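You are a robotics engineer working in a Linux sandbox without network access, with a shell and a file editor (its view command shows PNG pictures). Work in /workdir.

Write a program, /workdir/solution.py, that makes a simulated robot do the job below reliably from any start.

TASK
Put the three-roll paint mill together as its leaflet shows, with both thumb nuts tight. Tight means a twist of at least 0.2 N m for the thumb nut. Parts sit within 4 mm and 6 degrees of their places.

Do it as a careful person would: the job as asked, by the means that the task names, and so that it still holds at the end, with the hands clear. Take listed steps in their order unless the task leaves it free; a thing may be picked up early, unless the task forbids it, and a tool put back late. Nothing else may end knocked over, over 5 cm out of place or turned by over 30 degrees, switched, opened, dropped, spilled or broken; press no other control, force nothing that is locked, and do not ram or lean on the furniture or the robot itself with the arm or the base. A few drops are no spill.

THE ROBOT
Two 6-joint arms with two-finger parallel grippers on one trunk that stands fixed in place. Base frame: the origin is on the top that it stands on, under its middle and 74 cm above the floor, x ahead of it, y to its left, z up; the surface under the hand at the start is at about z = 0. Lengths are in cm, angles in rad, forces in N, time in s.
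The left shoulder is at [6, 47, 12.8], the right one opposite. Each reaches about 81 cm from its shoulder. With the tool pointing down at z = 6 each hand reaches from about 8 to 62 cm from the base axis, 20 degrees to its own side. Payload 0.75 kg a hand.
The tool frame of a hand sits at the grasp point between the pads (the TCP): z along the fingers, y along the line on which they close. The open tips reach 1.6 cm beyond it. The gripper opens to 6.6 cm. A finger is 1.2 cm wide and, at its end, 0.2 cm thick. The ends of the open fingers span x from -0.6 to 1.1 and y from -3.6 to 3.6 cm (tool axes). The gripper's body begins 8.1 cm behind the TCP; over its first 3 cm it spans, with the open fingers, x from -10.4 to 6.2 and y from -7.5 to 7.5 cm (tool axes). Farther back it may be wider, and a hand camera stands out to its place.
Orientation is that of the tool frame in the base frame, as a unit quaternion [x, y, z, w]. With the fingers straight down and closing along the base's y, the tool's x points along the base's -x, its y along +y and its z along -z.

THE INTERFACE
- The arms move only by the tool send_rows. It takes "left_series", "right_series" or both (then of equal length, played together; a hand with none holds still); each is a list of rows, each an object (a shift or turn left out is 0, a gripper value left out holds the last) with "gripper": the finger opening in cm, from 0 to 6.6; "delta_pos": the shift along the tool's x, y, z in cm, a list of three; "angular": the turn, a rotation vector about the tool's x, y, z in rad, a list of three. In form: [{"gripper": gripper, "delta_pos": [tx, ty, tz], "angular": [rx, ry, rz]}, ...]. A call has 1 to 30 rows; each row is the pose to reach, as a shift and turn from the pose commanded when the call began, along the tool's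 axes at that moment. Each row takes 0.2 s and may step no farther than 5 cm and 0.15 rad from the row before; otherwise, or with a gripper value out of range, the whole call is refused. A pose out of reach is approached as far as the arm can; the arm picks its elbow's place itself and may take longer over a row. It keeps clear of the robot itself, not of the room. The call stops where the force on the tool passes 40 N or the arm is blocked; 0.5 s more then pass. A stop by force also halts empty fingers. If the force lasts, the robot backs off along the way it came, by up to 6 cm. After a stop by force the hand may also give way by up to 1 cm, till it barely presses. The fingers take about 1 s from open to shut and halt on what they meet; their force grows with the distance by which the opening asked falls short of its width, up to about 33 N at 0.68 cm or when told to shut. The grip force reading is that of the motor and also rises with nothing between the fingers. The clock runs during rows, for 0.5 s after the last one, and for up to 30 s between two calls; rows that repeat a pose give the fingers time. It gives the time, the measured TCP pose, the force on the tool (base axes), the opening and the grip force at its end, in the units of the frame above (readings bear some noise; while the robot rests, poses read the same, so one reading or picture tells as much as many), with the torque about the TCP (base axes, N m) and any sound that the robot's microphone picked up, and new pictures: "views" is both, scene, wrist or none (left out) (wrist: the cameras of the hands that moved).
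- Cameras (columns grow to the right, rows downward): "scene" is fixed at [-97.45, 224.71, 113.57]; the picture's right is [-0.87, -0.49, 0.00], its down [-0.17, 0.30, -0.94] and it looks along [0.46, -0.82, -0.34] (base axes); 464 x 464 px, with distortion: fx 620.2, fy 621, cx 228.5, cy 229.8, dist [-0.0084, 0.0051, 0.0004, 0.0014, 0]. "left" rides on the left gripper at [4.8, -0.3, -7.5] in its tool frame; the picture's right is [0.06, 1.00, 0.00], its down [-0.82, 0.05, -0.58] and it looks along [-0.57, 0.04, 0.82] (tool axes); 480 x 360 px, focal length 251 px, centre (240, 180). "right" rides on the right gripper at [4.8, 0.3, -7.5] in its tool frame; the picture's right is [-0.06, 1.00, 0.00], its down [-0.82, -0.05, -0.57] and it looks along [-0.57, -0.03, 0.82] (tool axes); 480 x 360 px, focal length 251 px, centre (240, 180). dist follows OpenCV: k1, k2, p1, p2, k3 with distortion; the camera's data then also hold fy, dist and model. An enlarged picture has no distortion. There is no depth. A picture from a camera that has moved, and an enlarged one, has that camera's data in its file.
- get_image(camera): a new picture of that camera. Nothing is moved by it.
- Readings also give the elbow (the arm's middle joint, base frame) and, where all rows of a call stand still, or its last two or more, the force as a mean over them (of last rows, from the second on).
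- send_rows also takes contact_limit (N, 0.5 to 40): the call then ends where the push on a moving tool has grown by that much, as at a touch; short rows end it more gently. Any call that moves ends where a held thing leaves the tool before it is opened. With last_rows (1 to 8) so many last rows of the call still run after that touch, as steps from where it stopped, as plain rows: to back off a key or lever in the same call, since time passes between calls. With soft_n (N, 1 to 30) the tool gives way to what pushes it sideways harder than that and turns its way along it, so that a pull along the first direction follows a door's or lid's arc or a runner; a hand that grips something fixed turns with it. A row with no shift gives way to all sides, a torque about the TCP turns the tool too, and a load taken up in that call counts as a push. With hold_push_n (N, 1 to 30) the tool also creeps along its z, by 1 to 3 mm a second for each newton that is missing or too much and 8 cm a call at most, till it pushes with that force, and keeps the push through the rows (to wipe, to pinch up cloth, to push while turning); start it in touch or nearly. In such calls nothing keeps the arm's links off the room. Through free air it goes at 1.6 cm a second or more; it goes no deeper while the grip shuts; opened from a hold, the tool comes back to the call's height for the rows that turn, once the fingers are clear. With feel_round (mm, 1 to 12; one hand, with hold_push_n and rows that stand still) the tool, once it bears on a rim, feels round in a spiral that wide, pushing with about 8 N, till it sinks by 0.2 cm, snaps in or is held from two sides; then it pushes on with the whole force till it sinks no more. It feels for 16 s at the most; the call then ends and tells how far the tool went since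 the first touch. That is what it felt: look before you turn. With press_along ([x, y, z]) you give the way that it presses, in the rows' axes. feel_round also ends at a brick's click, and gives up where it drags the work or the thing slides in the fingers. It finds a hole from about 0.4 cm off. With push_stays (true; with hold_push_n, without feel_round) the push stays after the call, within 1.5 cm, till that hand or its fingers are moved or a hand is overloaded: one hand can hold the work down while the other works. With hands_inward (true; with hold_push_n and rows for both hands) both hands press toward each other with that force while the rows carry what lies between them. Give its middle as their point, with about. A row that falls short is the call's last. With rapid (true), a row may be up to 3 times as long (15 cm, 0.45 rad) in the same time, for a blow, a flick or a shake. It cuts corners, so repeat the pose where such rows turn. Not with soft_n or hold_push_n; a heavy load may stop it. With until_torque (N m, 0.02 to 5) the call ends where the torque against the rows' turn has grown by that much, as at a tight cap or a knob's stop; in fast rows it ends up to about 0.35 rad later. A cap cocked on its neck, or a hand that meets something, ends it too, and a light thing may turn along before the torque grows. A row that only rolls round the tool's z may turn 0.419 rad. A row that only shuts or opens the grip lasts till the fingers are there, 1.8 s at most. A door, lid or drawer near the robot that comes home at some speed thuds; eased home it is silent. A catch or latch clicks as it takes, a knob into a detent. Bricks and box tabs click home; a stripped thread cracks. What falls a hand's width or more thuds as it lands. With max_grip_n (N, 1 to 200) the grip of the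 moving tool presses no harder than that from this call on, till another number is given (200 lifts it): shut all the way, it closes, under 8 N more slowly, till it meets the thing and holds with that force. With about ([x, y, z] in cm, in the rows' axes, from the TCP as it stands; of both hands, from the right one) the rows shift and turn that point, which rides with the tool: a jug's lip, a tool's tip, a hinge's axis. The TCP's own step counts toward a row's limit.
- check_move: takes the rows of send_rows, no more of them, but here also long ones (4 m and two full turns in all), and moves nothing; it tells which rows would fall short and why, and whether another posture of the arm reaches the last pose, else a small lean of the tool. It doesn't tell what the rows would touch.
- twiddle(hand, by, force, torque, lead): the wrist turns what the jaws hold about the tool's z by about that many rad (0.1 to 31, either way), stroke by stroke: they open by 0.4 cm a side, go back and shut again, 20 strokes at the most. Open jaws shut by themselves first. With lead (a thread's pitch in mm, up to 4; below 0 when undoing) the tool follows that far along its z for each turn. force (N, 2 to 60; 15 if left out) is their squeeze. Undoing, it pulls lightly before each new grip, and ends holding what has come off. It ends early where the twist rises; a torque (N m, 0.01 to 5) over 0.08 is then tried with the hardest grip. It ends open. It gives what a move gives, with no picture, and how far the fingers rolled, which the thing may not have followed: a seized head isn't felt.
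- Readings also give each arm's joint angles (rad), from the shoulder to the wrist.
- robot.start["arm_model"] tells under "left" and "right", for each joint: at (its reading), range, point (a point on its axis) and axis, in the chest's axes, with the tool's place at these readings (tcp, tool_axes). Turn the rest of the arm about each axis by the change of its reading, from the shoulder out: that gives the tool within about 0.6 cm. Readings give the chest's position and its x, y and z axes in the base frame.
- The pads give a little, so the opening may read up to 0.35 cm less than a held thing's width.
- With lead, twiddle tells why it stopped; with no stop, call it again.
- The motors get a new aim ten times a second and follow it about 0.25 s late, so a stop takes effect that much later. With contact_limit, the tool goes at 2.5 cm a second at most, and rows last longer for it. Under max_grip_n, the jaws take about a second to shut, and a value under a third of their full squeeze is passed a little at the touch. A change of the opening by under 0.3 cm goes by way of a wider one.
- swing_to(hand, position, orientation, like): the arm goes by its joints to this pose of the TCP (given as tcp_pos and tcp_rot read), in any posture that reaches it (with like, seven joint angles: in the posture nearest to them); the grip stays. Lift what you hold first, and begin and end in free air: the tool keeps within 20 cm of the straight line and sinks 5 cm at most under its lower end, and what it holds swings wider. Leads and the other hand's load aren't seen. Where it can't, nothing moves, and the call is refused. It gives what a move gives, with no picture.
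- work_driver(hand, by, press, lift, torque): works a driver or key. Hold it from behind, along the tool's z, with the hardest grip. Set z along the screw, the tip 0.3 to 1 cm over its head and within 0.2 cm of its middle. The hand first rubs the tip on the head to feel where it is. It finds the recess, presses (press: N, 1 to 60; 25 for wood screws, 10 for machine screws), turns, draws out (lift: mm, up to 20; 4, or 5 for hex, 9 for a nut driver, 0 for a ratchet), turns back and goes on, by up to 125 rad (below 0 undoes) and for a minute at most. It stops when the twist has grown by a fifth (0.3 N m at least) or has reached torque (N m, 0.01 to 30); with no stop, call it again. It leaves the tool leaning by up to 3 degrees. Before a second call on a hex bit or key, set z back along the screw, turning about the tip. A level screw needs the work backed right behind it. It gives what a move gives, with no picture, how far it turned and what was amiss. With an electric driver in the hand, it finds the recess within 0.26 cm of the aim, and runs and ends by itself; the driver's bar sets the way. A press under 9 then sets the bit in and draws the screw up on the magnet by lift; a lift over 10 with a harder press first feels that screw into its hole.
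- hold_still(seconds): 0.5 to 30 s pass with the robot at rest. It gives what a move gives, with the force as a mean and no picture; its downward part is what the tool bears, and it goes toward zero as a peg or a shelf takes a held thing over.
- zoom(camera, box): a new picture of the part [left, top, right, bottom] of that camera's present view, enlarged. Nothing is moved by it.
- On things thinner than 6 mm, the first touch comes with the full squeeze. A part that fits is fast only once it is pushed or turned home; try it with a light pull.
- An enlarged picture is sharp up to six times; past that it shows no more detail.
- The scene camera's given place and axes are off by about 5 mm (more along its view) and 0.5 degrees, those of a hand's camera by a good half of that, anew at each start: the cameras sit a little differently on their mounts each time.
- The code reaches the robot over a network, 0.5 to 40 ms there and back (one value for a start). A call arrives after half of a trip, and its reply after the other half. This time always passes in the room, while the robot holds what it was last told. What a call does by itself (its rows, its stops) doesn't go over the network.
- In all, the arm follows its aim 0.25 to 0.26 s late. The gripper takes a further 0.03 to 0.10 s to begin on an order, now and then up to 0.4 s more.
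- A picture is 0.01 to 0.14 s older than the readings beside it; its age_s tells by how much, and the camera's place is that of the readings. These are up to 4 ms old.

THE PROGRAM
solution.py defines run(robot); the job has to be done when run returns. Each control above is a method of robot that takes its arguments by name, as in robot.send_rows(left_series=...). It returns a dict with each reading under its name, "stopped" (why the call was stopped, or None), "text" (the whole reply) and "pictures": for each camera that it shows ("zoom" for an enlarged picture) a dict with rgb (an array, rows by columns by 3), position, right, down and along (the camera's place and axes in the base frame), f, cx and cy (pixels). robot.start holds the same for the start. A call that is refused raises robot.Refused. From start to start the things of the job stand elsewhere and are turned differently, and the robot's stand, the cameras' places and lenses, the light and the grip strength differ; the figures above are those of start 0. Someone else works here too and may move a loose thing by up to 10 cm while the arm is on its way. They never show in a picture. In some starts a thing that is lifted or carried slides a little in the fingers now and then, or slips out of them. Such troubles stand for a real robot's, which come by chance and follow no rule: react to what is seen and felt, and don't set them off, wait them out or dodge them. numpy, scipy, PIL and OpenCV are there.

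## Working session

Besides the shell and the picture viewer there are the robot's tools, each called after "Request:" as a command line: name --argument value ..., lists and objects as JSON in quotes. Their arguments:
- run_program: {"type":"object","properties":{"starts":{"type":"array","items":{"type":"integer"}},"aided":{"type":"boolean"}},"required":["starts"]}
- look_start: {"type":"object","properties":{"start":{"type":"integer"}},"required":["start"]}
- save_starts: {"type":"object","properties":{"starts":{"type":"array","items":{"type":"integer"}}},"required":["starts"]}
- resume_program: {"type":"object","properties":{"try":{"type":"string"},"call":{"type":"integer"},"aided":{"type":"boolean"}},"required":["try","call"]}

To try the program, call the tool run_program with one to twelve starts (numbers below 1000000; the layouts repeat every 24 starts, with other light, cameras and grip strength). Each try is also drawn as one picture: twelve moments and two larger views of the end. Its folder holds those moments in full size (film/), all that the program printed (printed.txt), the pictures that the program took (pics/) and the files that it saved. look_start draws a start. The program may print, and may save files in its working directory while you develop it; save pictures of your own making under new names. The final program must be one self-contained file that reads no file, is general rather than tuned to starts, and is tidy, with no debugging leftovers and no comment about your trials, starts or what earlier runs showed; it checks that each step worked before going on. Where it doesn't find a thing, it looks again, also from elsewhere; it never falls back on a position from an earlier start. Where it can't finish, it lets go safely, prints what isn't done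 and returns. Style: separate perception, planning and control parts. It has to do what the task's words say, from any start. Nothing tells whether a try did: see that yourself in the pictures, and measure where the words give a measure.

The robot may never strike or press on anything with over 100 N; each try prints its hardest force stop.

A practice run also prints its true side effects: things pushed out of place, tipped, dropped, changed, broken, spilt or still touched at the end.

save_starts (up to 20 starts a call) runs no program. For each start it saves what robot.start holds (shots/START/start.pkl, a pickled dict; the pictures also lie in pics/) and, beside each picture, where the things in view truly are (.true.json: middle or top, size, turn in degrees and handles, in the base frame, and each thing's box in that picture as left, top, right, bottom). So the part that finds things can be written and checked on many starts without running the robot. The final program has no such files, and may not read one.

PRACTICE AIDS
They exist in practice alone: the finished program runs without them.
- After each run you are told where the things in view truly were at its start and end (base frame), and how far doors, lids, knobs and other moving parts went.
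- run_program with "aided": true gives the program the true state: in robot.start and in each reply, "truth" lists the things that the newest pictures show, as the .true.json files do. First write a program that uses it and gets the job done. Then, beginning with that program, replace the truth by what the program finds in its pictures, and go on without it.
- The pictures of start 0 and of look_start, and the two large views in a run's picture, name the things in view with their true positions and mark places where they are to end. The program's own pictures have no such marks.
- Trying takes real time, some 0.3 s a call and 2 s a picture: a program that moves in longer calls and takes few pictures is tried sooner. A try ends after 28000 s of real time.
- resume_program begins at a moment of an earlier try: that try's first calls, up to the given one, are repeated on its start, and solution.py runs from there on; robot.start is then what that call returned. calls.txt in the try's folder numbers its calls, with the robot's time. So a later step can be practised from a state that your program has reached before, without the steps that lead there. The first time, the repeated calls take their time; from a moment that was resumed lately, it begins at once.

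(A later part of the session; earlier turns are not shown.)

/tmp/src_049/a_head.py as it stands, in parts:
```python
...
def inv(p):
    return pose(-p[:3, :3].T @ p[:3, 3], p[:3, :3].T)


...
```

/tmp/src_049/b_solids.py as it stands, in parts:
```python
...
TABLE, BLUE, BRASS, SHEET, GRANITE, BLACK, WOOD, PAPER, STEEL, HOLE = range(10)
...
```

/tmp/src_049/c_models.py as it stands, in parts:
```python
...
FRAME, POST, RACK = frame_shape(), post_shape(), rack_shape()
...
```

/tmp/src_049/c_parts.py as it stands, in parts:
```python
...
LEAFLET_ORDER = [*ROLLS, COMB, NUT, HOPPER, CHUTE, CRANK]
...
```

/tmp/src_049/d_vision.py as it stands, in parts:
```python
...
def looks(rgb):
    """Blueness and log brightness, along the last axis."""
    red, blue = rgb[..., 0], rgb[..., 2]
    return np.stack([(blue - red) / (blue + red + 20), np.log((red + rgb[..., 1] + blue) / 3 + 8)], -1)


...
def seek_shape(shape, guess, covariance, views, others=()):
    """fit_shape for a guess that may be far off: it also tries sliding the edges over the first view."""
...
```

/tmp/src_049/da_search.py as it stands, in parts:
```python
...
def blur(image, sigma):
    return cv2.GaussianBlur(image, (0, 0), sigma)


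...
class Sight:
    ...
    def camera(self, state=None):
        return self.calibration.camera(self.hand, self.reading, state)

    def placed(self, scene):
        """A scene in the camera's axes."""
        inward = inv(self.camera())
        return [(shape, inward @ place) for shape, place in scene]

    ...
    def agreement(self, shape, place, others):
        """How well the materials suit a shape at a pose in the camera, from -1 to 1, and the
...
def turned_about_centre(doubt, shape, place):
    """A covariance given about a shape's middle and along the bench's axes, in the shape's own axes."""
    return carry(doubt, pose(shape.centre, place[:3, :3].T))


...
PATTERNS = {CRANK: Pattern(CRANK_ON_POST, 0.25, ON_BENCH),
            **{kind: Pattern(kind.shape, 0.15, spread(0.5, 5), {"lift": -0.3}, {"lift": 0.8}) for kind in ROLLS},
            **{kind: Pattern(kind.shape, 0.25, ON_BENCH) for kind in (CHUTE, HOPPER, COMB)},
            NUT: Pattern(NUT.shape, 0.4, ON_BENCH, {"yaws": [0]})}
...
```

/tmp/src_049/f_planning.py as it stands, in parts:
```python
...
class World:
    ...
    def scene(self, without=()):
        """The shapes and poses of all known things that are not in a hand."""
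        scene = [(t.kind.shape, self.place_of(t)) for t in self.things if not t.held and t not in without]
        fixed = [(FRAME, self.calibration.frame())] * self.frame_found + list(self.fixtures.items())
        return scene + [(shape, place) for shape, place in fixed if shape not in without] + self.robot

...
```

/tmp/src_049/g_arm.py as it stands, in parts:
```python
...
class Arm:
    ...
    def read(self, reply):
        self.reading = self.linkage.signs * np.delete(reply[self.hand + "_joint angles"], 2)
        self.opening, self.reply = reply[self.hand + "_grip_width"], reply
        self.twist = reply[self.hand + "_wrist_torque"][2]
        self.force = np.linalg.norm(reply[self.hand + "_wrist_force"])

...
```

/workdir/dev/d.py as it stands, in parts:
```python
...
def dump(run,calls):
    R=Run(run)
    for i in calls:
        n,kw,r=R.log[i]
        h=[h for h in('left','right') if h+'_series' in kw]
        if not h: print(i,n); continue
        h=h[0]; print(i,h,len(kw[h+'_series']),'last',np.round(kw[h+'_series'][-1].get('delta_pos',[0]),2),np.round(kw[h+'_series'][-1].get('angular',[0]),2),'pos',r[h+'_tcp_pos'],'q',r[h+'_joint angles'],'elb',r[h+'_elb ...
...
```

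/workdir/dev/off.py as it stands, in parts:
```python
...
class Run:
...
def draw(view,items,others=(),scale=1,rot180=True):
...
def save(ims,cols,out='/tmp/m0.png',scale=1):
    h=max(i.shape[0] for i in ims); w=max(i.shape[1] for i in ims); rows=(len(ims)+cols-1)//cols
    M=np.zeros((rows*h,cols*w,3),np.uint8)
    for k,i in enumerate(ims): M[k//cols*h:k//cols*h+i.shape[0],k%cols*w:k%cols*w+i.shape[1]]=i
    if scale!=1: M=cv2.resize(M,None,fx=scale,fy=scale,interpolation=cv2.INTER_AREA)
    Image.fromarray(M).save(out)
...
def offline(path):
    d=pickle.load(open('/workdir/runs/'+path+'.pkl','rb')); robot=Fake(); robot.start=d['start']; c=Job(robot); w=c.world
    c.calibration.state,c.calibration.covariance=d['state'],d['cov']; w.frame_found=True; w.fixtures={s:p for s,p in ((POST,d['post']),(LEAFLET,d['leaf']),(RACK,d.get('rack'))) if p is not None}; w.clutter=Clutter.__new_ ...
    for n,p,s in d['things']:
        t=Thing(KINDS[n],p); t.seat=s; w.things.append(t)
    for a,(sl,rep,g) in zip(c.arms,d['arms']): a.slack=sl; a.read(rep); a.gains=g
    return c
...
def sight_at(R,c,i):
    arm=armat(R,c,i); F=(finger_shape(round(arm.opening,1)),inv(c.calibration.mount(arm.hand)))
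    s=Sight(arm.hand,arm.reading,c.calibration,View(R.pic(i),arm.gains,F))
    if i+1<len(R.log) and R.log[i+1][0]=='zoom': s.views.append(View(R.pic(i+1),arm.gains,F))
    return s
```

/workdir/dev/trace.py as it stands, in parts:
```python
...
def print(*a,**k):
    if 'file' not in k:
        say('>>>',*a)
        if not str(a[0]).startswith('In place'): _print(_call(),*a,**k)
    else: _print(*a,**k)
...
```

View /tmp/m0.png

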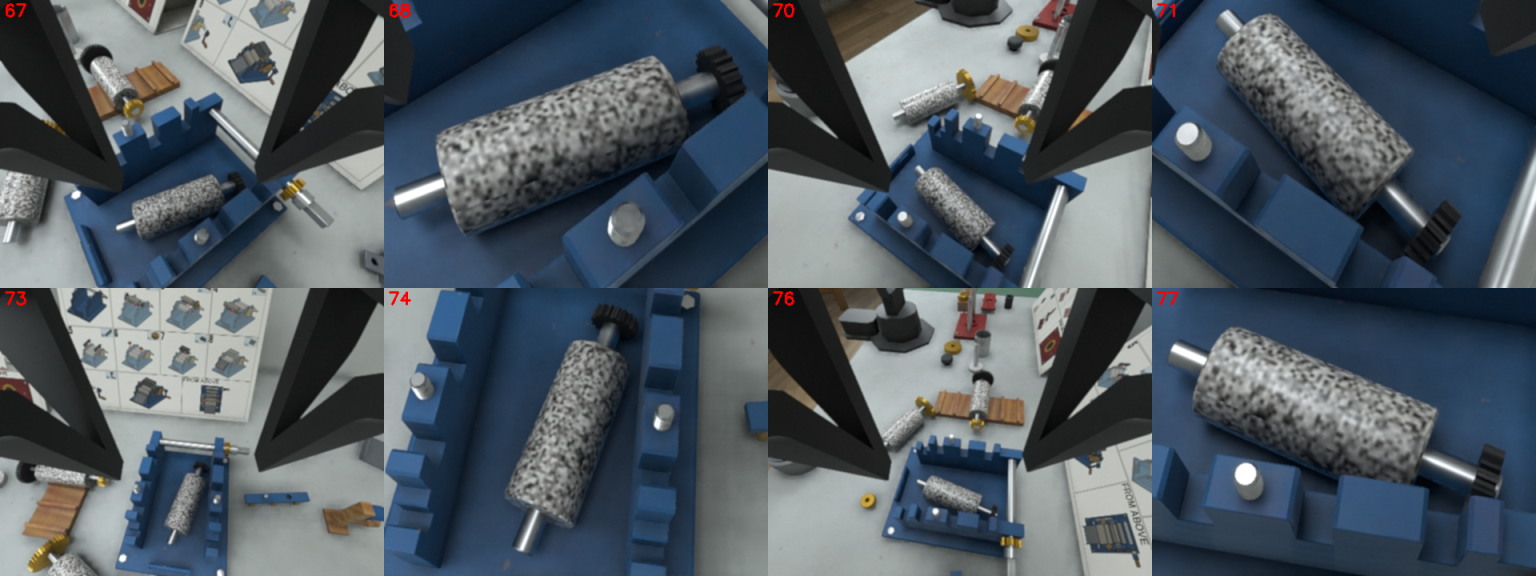

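```bash
cd /workdir; cat src/a_head.py | sed -n 1,130p; cat src/c_parts.py
```

```text
"""Assemble the three-roll paint mill with a two-armed robot.

Lengths are in cm and angles in rad.  Poses are 4 x 4 matrices.

  Geometry    poses and small helpers
  Models      the shapes of the mill, its parts and the fingers
  Perception  edge fits of these shapes to the pictures of the hand cameras
  Planning    arm kinematics, collision checks and the choice of grasps
  Control     arm motion, picking and placing, and the leaflet's steps
"""
import contextlib
import functools
import itertools

import cv2
import numpy as np
from scipy import ndimage
from scipy.spatial import ConvexHull
from scipy.spatial.distance import cdist
from scipy.spatial.transform import Rotation


class Trouble(Exception):
    """A step did not work; the message says what was seen or felt."""


# ======================================================================================
# Geometry
# ======================================================================================

X, Y, Z = np.eye(3)
DEG = np.pi / 180


def unit(v):
    v = np.asarray(v, float)
    return v / (np.linalg.norm(v, axis=-1, keepdims=True) + 1e-12)


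def skew(v):
    return np.array([[0, -v[2], v[1]], [v[2], 0, -v[0]], [-v[1], v[0], 0.0]])


def rot(vector):
    """The rotation matrix of a rotation vector."""
    angle = np.sqrt(np.dot(vector, vector))
    if angle < 1e-9:
        return np.eye(3)
    k = skew(np.asarray(vector) / angle)
    return np.eye(3) + np.sin(angle) * k + (1 - np.cos(angle)) * k @ k


def rotvec(matrix):
    """The rotation vector of a rotation matrix."""
    v = 0.5 * np.array([matrix[2, 1] - matrix[1, 2], matrix[0, 2] - matrix[2, 0], matrix[1, 0] - matrix[0, 1]])
    sine, cosine = np.sqrt(v @ v), 0.5 * (matrix[0, 0] + matrix[1, 1] + matrix[2, 2] - 1)
    if cosine < -0.99:
        return Rotation.from_matrix(matrix).as_rotvec()
    return v * (np.arctan2(sine, cosine) / sine) if sine > 1e-9 else v


def pose(position=(0, 0, 0), rotation=None):
    out = np.eye(4)
    out[:3, 3] = position
    if rotation is not None:
        out[:3, :3] = rotation
    return out


def inv(p):
    return pose(-p[:3, :3].T @ p[:3, 3], p[:3, :3].T)


def apply(p, points):
    return np.asarray(points, float) @ p[:3, :3].T + p[:3, 3]


def shifted(p, shift):
    """The pose moved along the outer axes."""
    return pose(p[:3, 3] + shift, p[:3, :3])


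def to_pose(step):
    """The pose of a six-vector (shift, rotation vector)."""
    return pose(step[:3], rot(step[3:]))


def to_step(p):
    return np.concatenate([p[:3, 3], rotvec(p[:3, :3])])


def between(a, b, share):
    """The pose that lies this share of the way from a to b."""
    return a @ to_pose(share * to_step(inv(a) @ b))


def gap(a, b):
    """Distance and angle between two poses."""
    step = to_step(inv(a) @ b)
    return np.linalg.norm(step[:3]), np.linalg.norm(step[3:])


def adjoint(p):
    """Carries a small step in the axes of p over to the outer axes."""
    r = p[:3, :3]
    return np.block([[r, skew(p[:3, 3]) @ r], [np.zeros((3, 3)), r]])


def spread(shift, turn_deg):
    """Covariance of a small step, from one or three deviations each of shift and turn."""
    return np.diag(np.concatenate([np.ones(3) * shift, np.ones(3) * np.asarray(turn_deg) * DEG]) ** 2)


def carry(covariance, p):
    """A covariance given in the axes of p, in the outer axes."""
    a = adjoint(p)
    return a @ covariance @ a.T


def wrap(angle, period=2 * np.pi):
    return (angle + period / 2) % period - period / 2


def heading(p):
    return np.arctan2(p[1, 0], p[0, 0])


DOWN = np.diag([-1.0, 1.0, -1.0])


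SLIDES, LIFTS, MOUNTS = range(3)


class Grip:
    """A way to hold a part.

    tool    the tool's pose in the part's axes
    width   what the fingers hold between them
    use     whether it only slides the part, also lifts it, or also mounts it
    spare   how much wider the fingers may be open
    droop   how far the part's far end may sink
    """

    def __init__(self, tool, width, cost=0.0, use=MOUNTS, spare=2.0, droop=0.0):
        self.tool, self.width, self.cost, self.use, self.spare, self.droop = tool, width, cost, use, spare, droop


def pinch(point, closing, approach, depth, width, lean=0.0, cost=0.0, **more):
    """A grip in which the fingertips reach `depth` past a point, and lean about the line on which they close."""
    axes = np.column_stack([np.cross(closing, approach), closing, approach]) @ rot(Y * lean)
    return Grip(pose(point, axes) @ pose((-FINGER_MIDDLE, 0, depth - FINGERTIP)), width, cost + abs(lean), **more)


class Kind:
    """A kind of part.

    seats     its places in the mill, in the order of the leaflet
    turns     the turns that leave it as it is
    grips     the ways to hold it
    way_in    from where it is pushed to its seat, in the mill's axes
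    fall      how far above its seat it may be let go
    detour    the shifts from its seat by which it comes there, if not from straight above
    rests     lists of the turns in which it can lie on the bench, by rank: it can be mounted from
              those of the first list, and be turned from each rank to the one before
    """

    def __init__(self, name, shape, seats, turns, grips, way_in, fall=0.0, detour=(), rests=([pose()],)):
        self.name, self.shape, self.seats, self.turns, self.grips = name, shape, seats, turns, list(grips)
        self.way_in, self.fall, self.detour, self.rests = np.array(way_in, float), fall, detour, rests
        self.points = shape.wire(0.8)
        self.matters = 1 - np.abs(unit(rotvec(turns[1][:3, :3]))) if len(turns) > 2 else np.ones(3)

    def rank(self, place):
        """The rank of the rest that a pose is nearest to."""
        return np.argmax([max((rest @ turn)[2, :3] @ place[2, :3] for rest in rests for turn in self.turns)
                          for rests in self.rests])

    def rest_for(self, grip, rank):
        """The rest of a rank in which the tool is most upright with this grip."""
        return min((rest @ turn for rest in self.rests[rank] for turn in self.turns),
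                   key=lambda rest: slant(rest @ grip.tool))


def slant(tool):
    """How far the tool's axis is from pointing straight down."""
    return np.arccos(np.clip(-tool[2, 2], -1, 1))


def turns_about(axis, degrees):
    return [pose(rotation=rot(axis * angle * DEG)) for angle in degrees]


SIDES, LEANS = (-1, 1), np.array([0, -15, 15, -30, 30]) * DEG


def roll_grips(left_gear, right_gear, balance):
    """A roll is held round its body.  Where the fingers can't get round that, it is lifted by the
    faces of a gear, or slid by a spindle."""
    for turn, side in itertools.product(turns_about(Y, (0, -15, 15, -30, 30)), SIDES):
        across, down, cost = turn[:3, 0] * side, -turn[:3, 2], 1.5 * abs(turn[0, 2])
        for lean in (0, -15, 15, -28, 28, -38, 38):
            yield pinch(Y * balance, across, down, 0.7, 4.0, lean * DEG, cost)
        for end, gear in zip(SIDES, (right_gear, left_gear)):
            for lean in LEANS[:3]:
                yield pinch(Y * end * 2.8, across, down, 0.7, 4.0, lean, cost + 1.0, use=LIFTS)
            for aside in (0, -1.2, 1.2) if gear else ():
                yield pinch(apply(turn, (aside, end * 7.135, 0)), Y * side, down, 0.4 if aside else -0.7, 0.79, 0.0,
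                            cost + 1.5, use=LIFTS if aside or gear[0] > 2 else SLIDES, spare=1.0, droop=2.0)
            for lean in (15, 30):
                yield pinch(Y * end * (7.135 if gear else 5.95), across, down, 0.5, 2 * gear[0] if gear else 1.2,
                            -lean * side * end * DEG, cost, use=SLIDES)


def comb_grips():
    """Across its bar.  On its side it is held from bar to block, or turned up by its middle block."""
    for side, lean in itertools.product(SIDES, LEANS):
        for x in (2.1, -2.05):
            yield pinch((x, 0, 2.25), Y * side, -Z, 0.38, 1.6, lean, 0.5 * (side * x < 0) + 0.6 * (x > 0))
        for x in (-4.1, 0, 4.1):
            yield pinch((x, 0, 2.25), Y * side, -Z, 0.8, 1.6, lean, 0.2 * abs(x), use=LIFTS)
        for flank in SIDES:
            yield pinch((0, 0, 1.3), Z * side, -Y * flank, 0.3, 2.6, lean, use=LIFTS)
    for flank in SIDES:
        for side, angle, y in ((flank, 62, 0.4), (-flank, 54, 0.38)):
            approach = -rot(-X * flank * angle * DEG)[:, 2]
            yield pinch((0, flank * y, 0.6), X * side, approach, 0, 1.11, use=LIFTS, spare=1.4)


def nut_grips():
    for turn, side, (lean, depth) in itertools.product(
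            turns_about(Z, range(0, 360, 30)), SIDES,
            ((0, 0.7), (20, 0.6), (40, 0.5), (52, 0.45), (90, 0.5), (133, 0.05), (142, 0.05), (180, 0.25))):
        if lean % 180 or side > 0:
            yield pinch((0, 0, 1.0), turn[:3, 1], -turn[:3, :3] @ rot(Y * side * lean * DEG)[:, 2], depth, NUT_WIDTH,
                        use=LIFTS if lean else MOUNTS)


def hopper_grips():
    """Across its top, or else by one wall.  It is turned by an end wall."""
    for side, lean in itertools.product(SIDES, LEANS):
        yield pinch((0, side * 1.5, 3.9), X * side, -Z, 0.8, 4.6, lean)
        for wall in SIDES:
            along, _, up = rot(Y * wall * 0.2).T
            yield pinch((0, wall * 4.23, 3.5), Y * side, -Z, 0.5, 0.24, lean, 1.0)
            yield pinch((wall * 2.08, 0, 3.5), along * side, -up, 0.5, 0.23, lean, 1.0, use=LIFTS, spare=1.4)
            yield pinch((wall * 1.9, 0, 2.0), up * side, -along * wall, 0.7, 4.08, lean, use=LIFTS)
    for side, wall, flank in itertools.product(SIDES, SIDES, SIDES):
        for x, z, angle in ((0.9, 3.6, 40), (0.45, 0.2, 136), (0, 0.3, 180)):
            approach = -rot(Y * flank * angle * DEG)[:, 2]
            yield pinch((-flank * x, wall * 4.23, z), Y * side, approach, 0.4, 0.24, 0.0, 1.0, use=LIFTS, spare=1.4)


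def chute_grips():
    for side, lean, wall, x in itertools.product(SIDES, LEANS, SIDES, (-3.8, -6, -1.2)):
        yield pinch((x, wall * 4.36, 0.7), Y * side, -Z, 0.5, 0.28, lean, 0.2 * abs(x + 3.8),
                    use=MOUNTS if x == -3.8 else LIFTS)


def crank_grips():
    """Across its hub.  On its side it is turned on to the hub's inner face by its handle."""
    for side in SIDES:
        for lean in LEANS[:3]:
            yield pinch((0, -1.0, 0), X * side, -Z, 0.6, 2.2, lean, 0.5 * (side < 0))
        for angle in (40, 48, 90):
            yield pinch((0, -1.25, 0), X * side, -rot(X * angle * DEG)[:, 2], 0.55, 2.2, 0.0, 0.8,
                        use=MOUNTS if angle < 90 else LIFTS)
        for flank, angle in itertools.product(SIDES, (38, 52, 90)):
            approach = rot(Z * flank * angle * DEG)[:, 1]
            yield pinch((0, -2.0, -4.43), Z * side, approach, 0.25, 1.54, use=LIFTS, spare=1.4)


def roll_kind(name, left_gear, right_gear, slot, balance):
    return Kind(name, roll_shape(left_gear, right_gear), [pose((slot * PITCH, 0, ROLL_HEIGHT))],
                turns_about(Y, (0, -15, 15, -30, 30)), roll_grips(left_gear, right_gear, balance), (0, 0, 6.2), 1.9)


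TWO_GEAR_ROLL = roll_kind("two-gear roll", (2.72, BLACK), (1.46, BRASS), 0, 0.4)
BRASS_GEAR_ROLL = roll_kind("brass-gear roll", None, (2.72, BRASS), 1, -0.7)
BLACK_GEAR_ROLL = roll_kind("black-gear roll", (1.46, BLACK), None, -1, 0.3)
COMB = Kind("bearing comb", comb_shape(), [pose((0, y, COMB_TOP - 2.6)) for y in (COMB_Y, -COMB_Y)], [pose()],
            comb_grips(), (0, 0, 2.6), 0.5, rests=([pose()], turns_about(X, (90, -90))))
NUT = Kind("thumb nut", nut_shape(), [pose((STUD_X, y, COMB_TOP)) for y in (COMB_Y, -COMB_Y)],
           turns_about(Z, range(0, 360, 30)), nut_grips(), (0, 0, 2.5),
           rests=[turns_about(Y, [angle]) for angle in (0, 90, 180)])
HOPPER = Kind("hopper", hopper_shape(), [pose((PIN_X, 0, COMB_TOP - 1.14))], turns_about(Z, (0, 180)),
              hopper_grips(), (0, 0, 2.0), rests=[turns_about(Y, [angle]) for angle in (0, 78.5, 180)])
CHUTE = Kind("apron chute", chute_shape(), [pose(CHUTE_PIN, rot(-Y * CHUTE_SLOPE))], [pose()],
             chute_grips(), (0, 0, 3.3))
CRANK = Kind("crank", crank_shape(), [pose(DRIVE)], [pose()], crank_grips(), (0, -2.9, 0),
             detour=[(0, 5, 10), (0, -4.4, 10), (0, -4.4, 0)], rests=(turns_about(X, [-87]), turns_about(Y, (86, -86))))
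ROLLS = [TWO_GEAR_ROLL, BRASS_GEAR_ROLL, BLACK_GEAR_ROLL]
LEAFLET_ORDER = [*ROLLS, COMB, NUT, HOPPER, CHUTE, CRANK]

# What else the arms must keep off: the robot's own mast and arm bases, and, in the mill's axes, the
# walls of the room's corner and the rear of the next work place.
TRUNK = Shape([Cylinder(2, 0, 8.5, 4.7, BLACK),
               Polyhedron([(x + dx, y, z) for x, z in ((0, 8), (-16, 60)) for dx in (-2.5, 2.5) for y in (-2.5, 2.5)],
                          BLACK)])
ARM_BASE = Shape([Cylinder(2, -12.8, -11.8, 10.5, BLACK), Cylinder(2, -11.8, 4, 6.8, BLACK),
                  box((-19, 0), (-5.5, 5.5), (-12.8, -4.5), BLACK)])
WALLS = Shape([box((-200, 200), (-100, -60.5), (0, 200), TABLE), box((43, 100), (-200, 200), (0, 200), TABLE),
               prism(1, 36, 200, [(16.7, 0), (30, 26.5), (43, 26.5), (43, 0)], TABLE)])

# The leaflet leans back from its foot, which runs along y, and stands on a flap.
BOARD = Shape([prism(1, -21, 21, [(0, 0), (13.3, 26.5), (13.6, 26.5), (0.3, 0)], PAPER)])
LEAFLET = Shape([prism(1, -21, 21, [(0, 0), (13.3, 26.5), (19.3, 0)], PAPER)])
CRANK_ON_POST = Shape(CRANK.shape.solids + POST.solids)
```

```bash
cd /workdir; cat > /tmp/a.py <<'E'
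exec(open('/workdir/dev/off.py').read())
ims=[]
for run in ('050_start51','050_start68'):
    R=Run(run); c=offline(run+'/ck0c'); w=c.world
    th=[t for t in w.things if 'black' in t.kind.name][0]
    calls=[i for i in range(66,82) if R.log[i][0]=='get_image'][:4]
    for i in calls:
        s=sight_at(R,c,i); others=s.placed(w.scene([th]))
        pl=inv(s.camera())@th.place
        f=seek_shape(th.kind.shape,pl,turned_about_centre(PATTERNS[th.kind].doubt,th.kind.shape,th.place),s.views,others)
        print(run,i,'score %.2f'%f.score,f.count,s.agreement(th.kind.shape,f.place,others))
        if i in calls[:2]:
            m=s.materials
            ims.append(draw(s.views[1],[(th.kind.shape,f.place)],others))
            ims.append(np.ascontiguousarray((np.dstack([m[GRANITE],m[5],m[BLUE]])*255).astype(np.uint8)[::-1,::-1]))
            t=looks(blur(s.views[0].raw,1.1))[...,0]
            ims.append(np.ascontiguousarray(cv2.applyColorMap(np.clip(t*1000+128,0,255).astype(np.uint8),cv2.COLORMAP_JET)[::-1,::-1,::-1]))
save(ims,3,scale=0.8)
E
python3 /tmp/a.py
```

```text
050_start51 67 score 0.44 397.8 (np.float64(0.24200678206364923), np.float64(0.990990990990991))
050_start51 70 score 0.42 368.20000000000005 (np.float64(0.055446672008732906), np.float64(0.9961977186311787))
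050_start51 73 score 0.42 337.0 (np.float64(0.43424046775238734), np.float64(1.0))
050_start51 76 score 0.37 318.4 (np.float64(0.2268634800179371), np.float64(0.9480286738351255))
050_start68 67 score 0.46 380.4 (np.float64(0.3759010171749225), np.float64(1.0))
050_start68 70 score 0.37 411.0 (np.float64(0.2645784364490348), np.float64(1.0))
050_start68 73 score 0.40 331.59999999999997 (np.float64(0.4206731316124544), np.float64(1.0))
050_start68 76 score 0.37 380.2 (np.float64(0.282902386556717), np.float64(1.0))
```

View /tmp/m0.png

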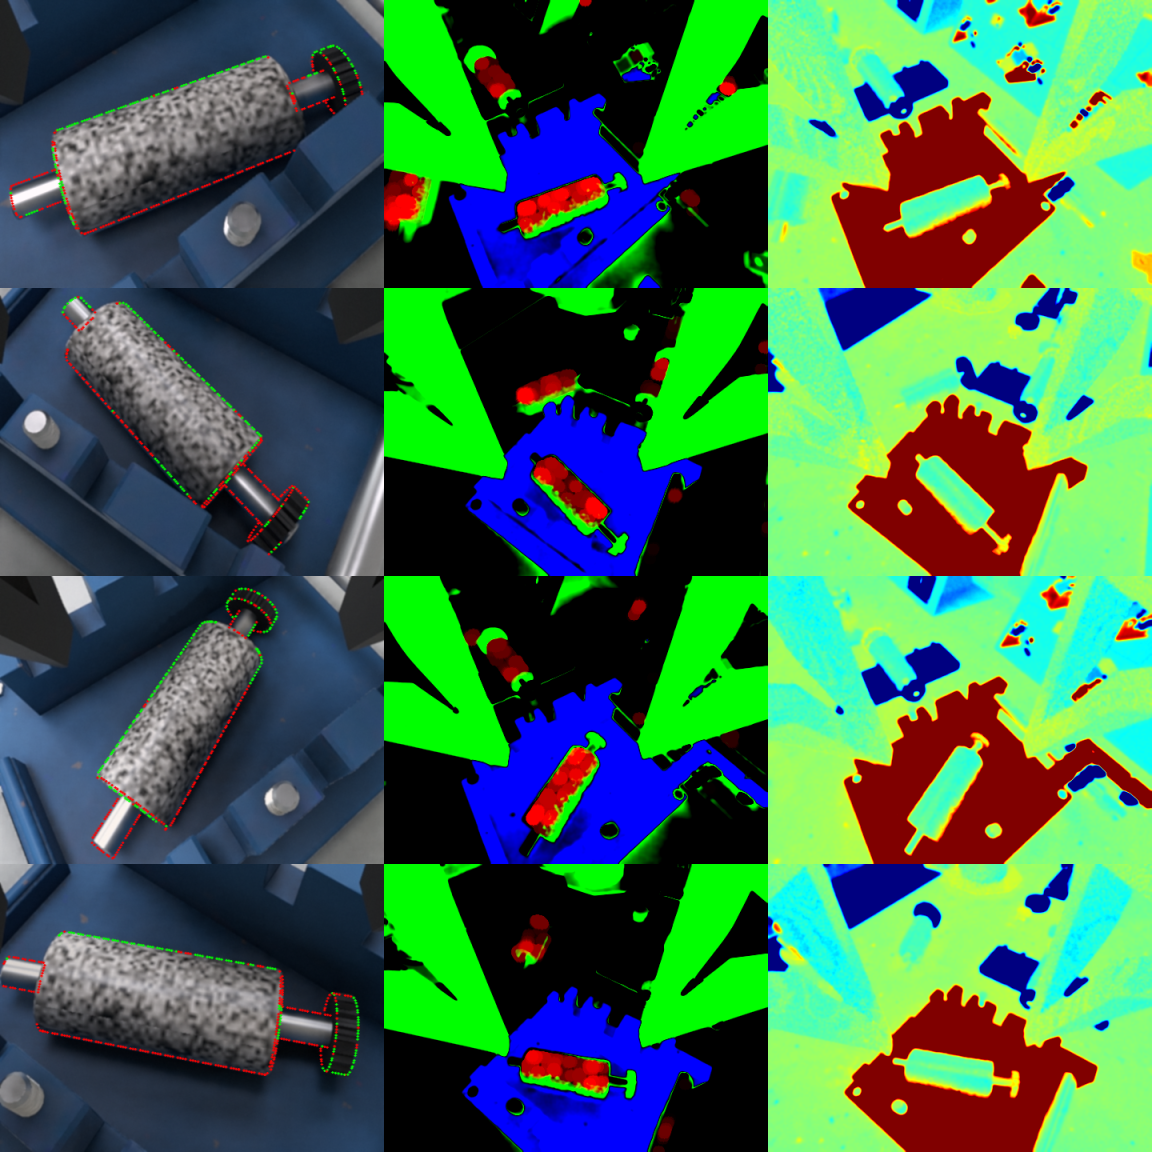

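```bash
cd /workdir; cat src/i_hands.py
```

```text
# ======================================================================================
# Control: taking parts and putting them in place
# ======================================================================================

SLIDE, FAR_SLIDE = spread((0.25, 0.05, 0.25), (1, 4, 1)), spread((0.7, 0.1, 0.7), (5, 6, 5))
PUSH = 0.55


def rubbing(inner, outer, turns=3):
    """Points of a flat spiral from one radius to another."""
    angles = np.arange(12 * turns) * np.pi / 6
    return np.linspace(inner, outer, len(angles))[:, None] * np.column_stack([np.cos(angles), np.sin(angles)])


class Handler(Cell):
    """Takes, carries and puts one part at a time, and checks each of these steps."""

    def joints_at(self, arm, *tools):
        """The joints for the first of these poses that is in reach and has room."""
        room = self.room(arm)
        for tool in tools:
            joints = arm.linkage.solve(tool, 0.03)
            if joints is not None and room(joints) > -0.3:
                return joints
        raise Trouble("the %s hand has no room there" % arm.hand)

    def measure(self, arm, thing, doubt):
        """Fit a part near its place in a close look.  Returns its pose on the bench, or None."""
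        shape, place = thing.kind.shape, self.world.place_of(thing)
        sight = arm.look(apply(place, shape.corners))
        camera, _, camera_doubt = self.calibration.expect(sight.camera)
        guess, others = inv(camera) @ place, sight.placed(self.world.scene([thing]))
        doubt = turned_about_centre(doubt, shape, place) + carry(camera_doubt, inv(guess))
        fit = seek_shape(shape, guess, doubt, sight.views, others)
        needed = 0.3 if sight.agreement(shape, fit.place, others)[0] > -0.5 else 0.5
        return camera @ fit.place if fit.score > needed else None

    def follow_part(self, arm, thing, doubt):
        """Correct a loose part's place from the hand that is on its way to it."""
        place = self.measure(arm, thing, doubt)
        if place is None:
            raise Trouble("the %s does not show where it was" % thing.kind.name)
        thing.place = place

    def check_hold(self, arm):
        """Make sure that the part is still between the fingers."""
        if not arm.holds(arm.width):
            raise Trouble("the fingers read %.1f cm, which is not the %s" % (arm.opening, arm.held.kind.name))

    def fit_held(self, arm, doubt, swung=False):
        """See how the part lies in the hand, where it may also have swung far.  doubt is given at the
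        fingertips, in the tool's axes.  Returns the sight, and whether the part was made out in it."""
        self.check_hold(arm)
        sight, mount, shape = arm.look(), self.calibration.mount(arm.hand), arm.held.kind.shape
        tips, others = pose((FINGER_MIDDLE, 0, 1)), sight.placed(self.world.scene())

        def fit_at(pivot, doubt):
            in_hand = tips @ pose(rotation=rot(Y * pivot * DEG)) @ inv(tips) @ arm.in_hand
            return seek_shape(shape, inv(mount) @ in_hand, carry(doubt, inv(in_hand) @ tips), sight.views, others)

        fit = fit_at(0, doubt)
        if swung and fit.score < 0.45:
            slid = max((fit_at(pivot, FAR_SLIDE) for pivot in range(-48, 49, 12)), key=lambda fit: fit.score)
            fit = slid if slid.score > max(0.45, fit.score + 0.15) and slid.count > 0.6 * fit.count else fit
        if fit.score > 0.3:
            arm.in_hand = mount @ fit.place
        return sight, fit.score > 0.3

    def review(self, arm, doubt):
        """See anew where the held part and the frame are."""
        sight, seen = self.fit_held(arm, doubt, swung=True)
        if not seen:
            raise Trouble("the %s does not show in the hand as it was taken" % arm.held.kind.name)
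        self.fit_frame(arm, sight, 0.3)

    def take(self, thing, take):
        arm, grip = take.arm, take.grip
        self.park(arm.other)

        def tool(back=0.0):
            return thing.place @ grip.tool @ pose(-Z * back)

        self.world.tries.append((arm, tool()))
        thing.handled = True
        cramped = Room(self.world, arm, FULL_OPENING, without=[thing]).of_hand(tool(RETREAT)) < 1.0
        arm.grip(take.opening if cramped else FULL_OPENING)
        self.go(arm, self.joints_at(arm, tool(HOVER), tool(RETREAT)))
        self.follow_part(arm, thing, PATTERNS[thing.kind].doubt)
        arm.settle(tool(RETREAT), 0.2)
        self.follow_part(arm, thing, PATTERNS[thing.kind].doubt / 4)
        arm.settle(tool(RETREAT), 0.2, opening=take.opening)
        for back in (1.8, 0):
            arm.line(tool(back), stride=0.6, pressing=True)
            if gap(arm.tool, tool(back))[0] < 0.9 and arm.force < arm.HELD_BACK:
                arm.settle(tool(back), 0.15, 4)
            if (np.abs((inv(tool(back)) @ arm.tool)[:3, 3]) > (0.6, 0.6, 0.45)).any():
                raise Trouble("the fingers met something on their way to the %s" % thing.kind.name)
        arm.grip(0)
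        arm.held, arm.width, thing.held = thing, grip.width, True
        arm.in_hand = shifted(inv(grip.tool), (inv(arm.tool) @ tool())[:3, 3] * (1, 0, 1))
        self.check_hold(arm)
        self.lift(arm, take.way_out)
        self.calibration.loosen(arm.hand, 0.3 * DEG)
        self.fit_held(arm, spread((0.2, 0.07, 0.2), (1.5, 4, 1.5)), swung=True)

    def lift(self, arm, shifts):
        """Draw the held part out by some shifts.  If it does not come, it is let go where it is."""
        start = arm.tool
        try:
            for shift in shifts:
                arm.line(shifted(start, shift), stride=0.8)
        except Trouble:
            if gap(arm.tool, start)[0] < 1.0:
                self.let_go(arm)
            raise

    def let_go(self, arm):
        """Open the fingers a little, draw them back, and open them fully."""
        thing = arm.held
        thing.place, thing.held, arm.held = arm.tool @ arm.in_hand, False, None
        arm.grip(min(FULL_OPENING, arm.width + RELEASE))
        self.calibration.loosen(arm.hand, 0.3 * DEG)
        self.withdraw(arm)

    def withdraw(self, arm):
        """Back an empty hand out along its fingers, till it has room to open."""
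        room, wide = self.room(arm), Room(self.world, arm, FULL_OPENING, beside=arm.other.joints)
        for _ in range(6):
            back = arm.tool @ pose(-2 * Z)
            joints = arm.linkage.solve(back, 0.02)
            if wide.of_hand(arm.tool) > 2.0 or joints is None or room(joints) < min(-0.3, room(arm.joints) - 0.3):
                break
            arm.line(back)
        if wide.of_hand(arm.tool) < 0.3:
            self.park(arm)
        arm.grip(FULL_OPENING)

    def set_down(self, arm, place):
        """Put the held part on the bench."""
        def tool(height):
            return shifted(place, height * Z) @ inv(arm.in_hand)

        self.world.tries.append((arm, tool(0)))
        self.go(arm, self.joints_at(arm, tool(5), tool(3)))
        self.fit_held(arm, SLIDE, swung=True)
        arm.settle(tool(2), 0.3)
        self.lower(arm, place)
        self.let_go(arm)

    def lower(self, arm, place):
        """Lower the held part toward a pose, and on till it rests."""
        self.feel_in(arm, place, Z, -3, lambda height: 0)
        arm.line(arm.tool)

    def slide(self, arm, place):
        """Slide the held part along its support."""
        arm.settle(shifted(place, SKIM * Z) @ inv(arm.in_hand), 0.15, 3, stride=0.6)
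        arm.line(place @ inv(arm.in_hand))
        self.let_go(arm)

    def bring(self, arm, seat):
        """Carry the held part to the start of its way in, and see where the frame is on the way."""
        kind = arm.held.kind

        def tool(shift):
            return self.calibration.frame() @ shifted(seat, shift) @ inv(arm.in_hand)

        lookouts = kind.detour[:1] or [kind.way_in + height * Z for height in (8, 6, 4, 2, 1)]
        self.go(arm, self.joints_at(arm, *map(tool, lookouts)))
        self.review(arm, SLIDE)
        for shift in kind.detour[1:]:
            arm.line(tool(shift))
        arm.settle(tool(kind.way_in), 0.2)
        self.review(arm, SLIDE)

    def feel_in(self, arm, aim, way, short, rubs):
        """Push the held part lightly along -way till it is `short` of its aim.  Where it is held up,
        rub it round in widening circles, as often as `rubs` allows for the height that is left."""
        across = np.array([X, np.cross(way, X)]) if abs(way[2]) > 0.5 else np.array([Z, np.cross(way, Z)])

        def offset():
            shift = (arm.tool @ arm.in_hand - aim)[:3, 3]
            return shift @ way, across @ shift

        height, spot, bias, stalls = offset()[0], np.zeros(2), np.zeros(2), 0
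        while height > short + 0.1 and stalls <= rubs(height):
            sink = max(height - PUSH - 0.08 * stalls, short - (0.2 if short else PUSH))
            rub = rubbing(0.15 * stalls, 0.15 * stalls + 0.25) if stalls else []
            path = [shifted(aim, (spot + bias + shift) @ across + sink * way) @ inv(arm.in_hand) for shift in (*rub, 0)]
            arm.trace([between(arm.tool, path[0], 0.5)] + path, pressing=True)
            before, (height, aside) = height, offset()
            if np.linalg.norm(aside) > 1.1:
                return
            if stalls and before - height > 0.3 * PUSH:
                self.fit_held(arm, SLIDE / 4)
                (height, spot), bias, stalls = offset(), np.zeros(2), 0
            else:
                stalls += before - height < 0.2 * PUSH or stalls > 0
                bias = (bias + 0.6 * (spot - aside)).clip(-0.35 - 0.15 * stalls, 0.35 + 0.15 * stalls)

    def misfit(self, kind, place, seat):
        """How far a part is from a seat: along its way in, across it, and by what angle."""
        local = inv(self.calibration.frame()) @ place
        shift, way = apply(local, kind.shape.centre) - apply(seat, kind.shape.centre), unit(kind.way_in)
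        turn = rotvec((inv(seat) @ local)[:3, :3])
        return shift @ way, np.linalg.norm(np.cross(shift, way)), np.linalg.norm(turn * kind.matters)

    def push_home(self, arm, seat, short):
        """Push the held part to its seat, or so far in that it will fall the rest of the way."""
        kind = arm.held.kind

        def rubs(height):
            return 0 if height < 0.3 else 1 if height < kind.fall + 0.4 else 3

        for _ in range(3):
            frame = self.calibration.frame()
            way, aim = frame[:3, :3] @ kind.way_in, frame @ seat
            arm.settle(shifted(aim, way) @ inv(arm.in_hand), 0.12)
            for _ in range(2):
                self.feel_in(arm, aim, unit(way), short, rubs)
                self.fit_held(arm, SLIDE / 4)
                left, across, angle = self.misfit(kind, arm.tool @ arm.in_hand, seat)
                if angle < 4 * DEG:
                    break
                arm.line(shifted(aim, (left + 0.3) * unit(way)) @ inv(arm.in_hand))
            if left < kind.fall + 0.4 and across < 0.6 and angle < 6 * DEG:
                return
            arm.line(shifted(arm.tool, way - left * unit(way)), stride=0.8)
            arm.settle(shifted(aim, way) @ inv(arm.in_hand), 0.2)
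            self.review(arm, SLIDE)
        raise Trouble("the %s does not go into its place" % kind.name)

    def is_in(self, kind, place, seat, above):
        left, across, angle = self.misfit(kind, place, seat)
        return -0.35 < left < 0.35 + above and across < 0.4 and angle < 5 * DEG + 0.1 * above

    def sits(self, thing, above=0.0):
        """Look whether a part that was let go is in its seat, or at most so far above it."""
        middle = apply(self.world.place_of(thing), thing.kind.shape.centre)
        arm = nearest(self.arms, middle)
        for spin in (0, 1.3, -1.3):
            if self.visit(arm, middle, 20, spin):
                self.fit_frame(arm, arm.look(), 0.3)
                place = self.measure(arm, thing, spread((0.3, 0.3, 0.3 + above / 2), 3))
                if place is not None:
                    thing.place = place
                    if self.is_in(thing.kind, place, thing.seat, above):
                        return True
        return False
```

```bash
cd /workdir; ls runs | tr '\n' ' '; nproc; free -g; cat dev/rec.py; cat dev/surv.py; cat src/g_arm.py
```

```text
002_start1 003_start0 004_start0 005_start0 006_start0 007_start0 007_start8 008_start3 008_start8 009_start8 010_start0 011_start0 012_start0 013_start0 014_start0 015_start0 016_start0 017_start0 018_start0 019_start0 020_start0 021_start0 022_start0 023_start0 024_start16 024_start2 024_start3 024_start9 025_start0 025_start1 025_start10 025_start14 025_start15 025_start16 025_start19 025_start2 025_start3 025_start4 025_start5 025_start9 026_start0 027_start1 028_start1 029_start1 030_start1 031_start0 031_start2 031_start5 031_start9 032_start0 033_start0 034_start0 034_start10 034_start15 034_start16 034_start2 034_start3 034_start4 034_start9 035_start16 035_start2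 036_start1 036_start10 036_start3 036_start5 037_start5 038_start10 039_start10 040_start0 040_start1 040_start14 040_start9 041_start10 041_start15 041_start4 041_start5 042_start11 042_start6 042_start7 042_start8 043_start7 044_start12 044_start13 044_start14 044_start7 045_start17 045_start18 045_start19 045_start27 046_start27 047_start27 048_start26 048_start30 048_start33 048_start38 049_start20 049_start21 049_start22 049_start23 050_start51 050_start58 050_start62 050_start68 2
               total        used        free      shared  buff/cache   available
Mem:               3           0           3           0           0           3
Swap:              0           0           0
import pickle, time, traceback
np.set_printoptions(suppress=True, precision=2, linewidth=200)
LOG=[]; TRUTH={}; NOTES=[]
class Recorder:
    def __init__(s, robot):
        s._r=robot; s.start=robot.start; s.Refused=robot.Refused; s._keep('start',{},robot.start)
    def _keep(s,name,kw,r):
        d={k:v for k,v in r.items() if k!='pictures'}
        d['pictures']={c:{k:v for k,v in p.items() if k!='rgb'} for c,p in (r.get('pictures') or {}).items()}
        LOG.append((name,kw,d))
        for t in r.get('truth') or []:
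            c=np.array(t['centre']); L=TRUTH.setdefault(t['name'],[])
            if t['name'] in('bearing comb','thumb nut'): L[:]=[o for o in L if np.linalg.norm(c-o['centre'])>1.5]+[t]
            else: L[:]=[t]
    def __getattr__(s,name):
        def call(**kw):
            r=getattr(s._r,name)(**kw); s._keep(name,kw,r); return r
        return call
def note(tag,**kw): NOTES.append((len(LOG)-1,tag,kw))
TRUE_NAMES={'two-gear roll':'two-gear roll','brass-gear roll':'brass-gear roll','black-gear roll':'black-gear roll','bearing comb':'bearing comb','thumb nut':'thumb nut','hopper':'steel hopper','apron chute':'steel apron chute','crank':'roll mill crank'}
def true_pose(kind,t):
    return pose(t['centre'],rot(Z*np.radians(t['yaw']+(90 if kind is not CRANK else -90))))@pose(-kind.shape.centre)
def last_truth(kind,near=None):
    L=[t for t in LOG[-1][2].get('truth') or [] if t['name']==TRUE_NAMES[kind.name]]
    if near is not None: L.sort(key=lambda t:np.linalg.norm(np.array(t['centre'])-near))
    return L[0] if L else None
def fmt(p): return '%s %s'%(p[:3,3],np.degrees(rotvec(p[:3,:3])).round(1))
def recorded(f):
    def run(robot):
        t=time.process_time()
        try: f(Recorder(robot))
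        except Exception: print(traceback.format_exc()[-330:]); open('error.txt','w').write(traceback.format_exc())
        finally: pickle.dump((LOG,NOTES),open('log.pkl','wb')); print('cpu %.0f'%(time.process_time()-t))
    return run
exec(open('/workdir/dev/off.py').read())
def load_survey(name):
    R=Run(name); st=R.reply(0); cal=Calibration(st,('left','right')); c=[n for n in R.notes if n[1]=='cal'][0][2]
    cal.state,cal.covariance=c['state'],c['cov']; gains={h:white_balance([R.pic(i) for i,hh,_ in c['sights'] if hh==h]) for h in('left','right')}
    S=[Sight(h,rd,cal,View(R.pic(i),gains[h],(finger_shape(6.6),inv(cal.mount(h))))) for i,h,rd in c['sights']]
    w=World(cal); w.frame_found=True
    return R,w,S,c['truth']
def true_leaflet(R):
    L=min([t for _,_,r in R.log for t in r.get('truth') or [] if t['name']=='leaflet'],key=lambda t:t['centre'][1])
    return pose(L['centre'],rot(Z*np.radians(L['yaw']+90)))@pose(-LEAFLET.centre)
# ======================================================================================
# Control: one arm
# ======================================================================================


class Arm:
    """Moves one arm along paths of true joint angles.

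    Friction makes each joint trail its command by up to its play, on the side it last moved to;
    that slack is tracked and added to the commands."""

    ROW_SHIFT, ROW_TURN = 4.5, 0.14
    HELD_BACK = 25.0  # more force than friction explains

    def __init__(self, robot, hand, calibration):
        self.robot, self.hand, self.calibration, self.linkage = robot, hand, calibration, calibration.linkages[hand]
        self.other, self.slack, self.gains = None, np.zeros(6), white_balance([robot.start["pictures"][hand]])
        self.held, self.in_hand, self.width = None, None, 0.0
        self.parking = self.linkage.solve(pose(self.linkage.shoulder + (28, 0, 19), DOWN))
        self.read(robot.start)

    def read(self, reply):
        self.reading = self.linkage.signs * np.delete(reply[self.hand + "_joint angles"], 2)
        self.opening, self.reply = reply[self.hand + "_grip_width"], reply
        self.twist = reply[self.hand + "_wrist_torque"][2]
        self.force = np.linalg.norm(reply[self.hand + "_wrist_force"])

    @property
    def joints(self):
        return self.reading + self.calibration.offsets(self.hand)

    @property
    def tool(self):
        return self.linkage.tool(self.joints)

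    def holds(self, width):
        """Whether the shut fingers read as they do on something this wide."""
        return max(0.1, width - 0.55) < self.opening < width + 0.35

    def load_points(self):
        return apply(self.in_hand, self.held.kind.points) if self.held else None

    def load_scene(self):
        return [(self.held.kind.shape, self.tool @ self.in_hand)] if self.held else []

    @property
    def play(self):
        """The shoulder's play grows with its load, as the arm reaches out."""
        return np.array([4.5, np.interp(self.joints[1], (-0.3, 0.7), (7.5, 13)), 6, 2.5, 2, 4.5]) * 1e-3

    def send(self, rows, **options):
        """Play some rows.  Returns whether the torque asked for ended them; any other stop is a trouble."""
        self.read(self.robot.send_rows(**{self.hand + "_series": rows}, **options))
        stopped = self.reply["stopped"]
        if stopped:
            self.slack = np.zeros(6)
            if "until_torque" not in options or "torque" not in stopped:
                raise Trouble(stopped.split(";")[0])
        return bool(stopped)

    def follow(self, path, opening=None, pressing=False, **options):
        """Play a path of joint vectors.  Where the tool may press on something, the lag that it
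        leaves is kept in mind, so that the next move takes it back."""
        play, last, aims = self.play, self.joints, []
        slack = self.slack.clip(-play, play)
        for joints in path:
            moving = np.abs(joints - last) > 8e-4
            slack, last = np.where(moving, np.sign(joints - last) * play, slack), np.where(moving, joints, last)
            aims.append(joints - self.calibration.offsets(self.hand) + slack)
        command, steps = self.reading + self.slack, []
        for a, b in itertools.pairwise([command] + aims):
            shift, turn = gap(self.linkage.tool(a), self.linkage.tool(b))
            steps += list(np.linspace(a, b, 2 + int(max(shift / self.ROW_SHIFT, turn / self.ROW_TURN) * 1.05))[1:])
        steps += steps[-1:]
        while steps:
            origin = inv(self.linkage.tool(command))
            rows = [to_step(origin @ self.linkage.tool(joints)) for joints in steps[:20]]
            if self.send([{"delta_pos": row[:3].tolist(), "angular": row[3:].tolist(),
                           **({} if opening is None else {"gripper": opening})} for row in rows], **options):
                return True
            command, steps = steps[:20][-1], steps[20:]
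        self.slack = command - self.reading if pressing else slack
        return False

    def trace(self, poses, **options):
        """Go through some poses, one in each row."""
        path = [self.linkage.solve(tool) for tool in poses]
        if any(joints is None for joints in path):
            raise Trouble("a move leads out of the %s arm's reach" % self.hand)
        return self.follow(path, **options)

    def line(self, target, stride=1.5, **options):
        """Go straight to a pose."""
        start = self.tool
        shift, turn = gap(start, target)
        shares = np.linspace(0, 1, 2 + int(max(shift, 20 * turn) / stride))[1:]
        return self.trace([between(start, target, share) for share in shares], **options)

    def settle(self, target, tolerance, tries=5, **options):
        """Go straight to a pose in free air, and correct what is left unless something holds the tool back."""
        for _ in range(tries):
            self.line(target, **options)
            shift, turn = gap(self.tool, target)
            if shift < tolerance and turn < 0.1 * tolerance or self.force > self.HELD_BACK:
                break

    def travel(self, waypoints, stride):
        path = np.vstack([joint_line(a, b, stride) for a, b in itertools.pairwise([self.joints] + waypoints)])
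        eased = [(2 * self.joints + path[0]) / 3] + list(path[:-1])
        self.follow(eased + [(eased[-1] + 2 * path[-1]) / 3, path[-1]])

    def grip(self, opening):
        try:
            self.send([{"gripper": opening}] * 3)
        except Trouble:  # a part that has just slipped out stops one call
            self.send([{"gripper": opening}] * 3)

    def look(self, points=None, sight=None, masked=True):
        """A picture, and an enlarged one of the part of it where some points should be."""
        fingers = (finger_shape(round(self.opening, 1)), inv(self.calibration.mount(self.hand))) if masked else None
        if sight is None:
            view = View(self.robot.get_image(camera=self.hand)["pictures"][self.hand], self.gains, fingers)
            sight = Sight(self.hand, self.reading, self.calibration, view)
        if points is not None:
            whole = sight.views[0]
            size = np.array(whole.clear.shape[::-1])
            pixels = whole.project(apply(inv(sight.camera()), points)).clip(0, size)
            extent = size * np.clip((np.ptp(pixels, axis=0) + 16) / size, 0.2, 0.6).max()
            corner = ((pixels.min(0) + pixels.max(0) - extent) / 2).clip(0, size - extent).astype(int)
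            steps = int(extent[0] / 4) * np.array([4, 3])
            picture = self.robot.zoom(camera=self.hand, box=[*corner.tolist(), *(corner + steps).tolist()])
            sight.views.append(View(picture["pictures"]["zoom"], self.gains, fingers))
        return sight

    def balance(self, sights):
        """Set the camera's white balance from some sights, and return them with it applied."""
        views = [sight.views[0] for sight in sights]
        if len(views) > 2:
            self.gains = white_balance([view.picture for view in views])
        return [Sight(self.hand, sight.reading, self.calibration, View(view.picture, self.gains, view.fingers))
                for sight, view in zip(sights, views)]
```

```bash
cd /workdir; cat > /tmp/a.py <<'E'
exec(open('/workdir/dev/off.py').read())
shapes={k.name:k.shape for k in LEAFLET_ORDER}; shapes.update(frame=FRAME,post=POST,rack=RACK)
rows=[]
D=[]
for d in sorted(glob.glob('/workdir/runs/04[1-9]_*')+glob.glob('/workdir/runs/050_*')):
    name=os.path.basename(d)
    if not os.path.exists(d+'/log.pkl') or not os.path.exists(d+'/ck0c.pkl'): continue
    try: R=Run(name)
    except Exception as e: continue
    for i,t,n in R.notes:
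        if t=='fit' and n['tag2']=='measure' and n['shape']:
            if R.log[n['call']][0]!='get_image': continue
            D.append((name,n))
print(len(D)); pickle.dump(D,open('/tmp/meas.pkl','wb'))
from collections import Counter
print(Counter(n['shape'] for _,n in D))
print(Counter(a for a,_ in D))
E
python3 /tmp/a.py; grep -n "TABLE, BLUE" src/*.py
```

```text
823
Counter({'thumb nut': 177, 'bearing comb': 143, 'hopper': 95, 'apron chute': 93, 'crank': 86, 'black-gear roll': 82, 'two-gear roll': 74, 'brass-gear roll': 73})
Counter({'048_start26': 63, '048_start33': 63, '048_start38': 53, '048_start30': 41, '050_start62': 41, '041_start10': 40, '042_start8': 39, '044_start13': 38, '044_start14': 38, '045_start18': 38, '050_start58': 38, '041_start15': 36, '042_start11': 36, '041_start5': 35, '044_start12': 35, '041_start4': 34, '042_start6': 34, '044_start7': 34, '045_start17': 34, '045_start19': 34, '050_start51': 6, '050_start68': 6, '047_start27': 5, '042_start7': 2})
src/b_solids.py:5:TABLE, BLUE, BRASS, SHEET, GRANITE, BLACK, WOOD, PAPER, STEEL, HOLE = range(10)
```

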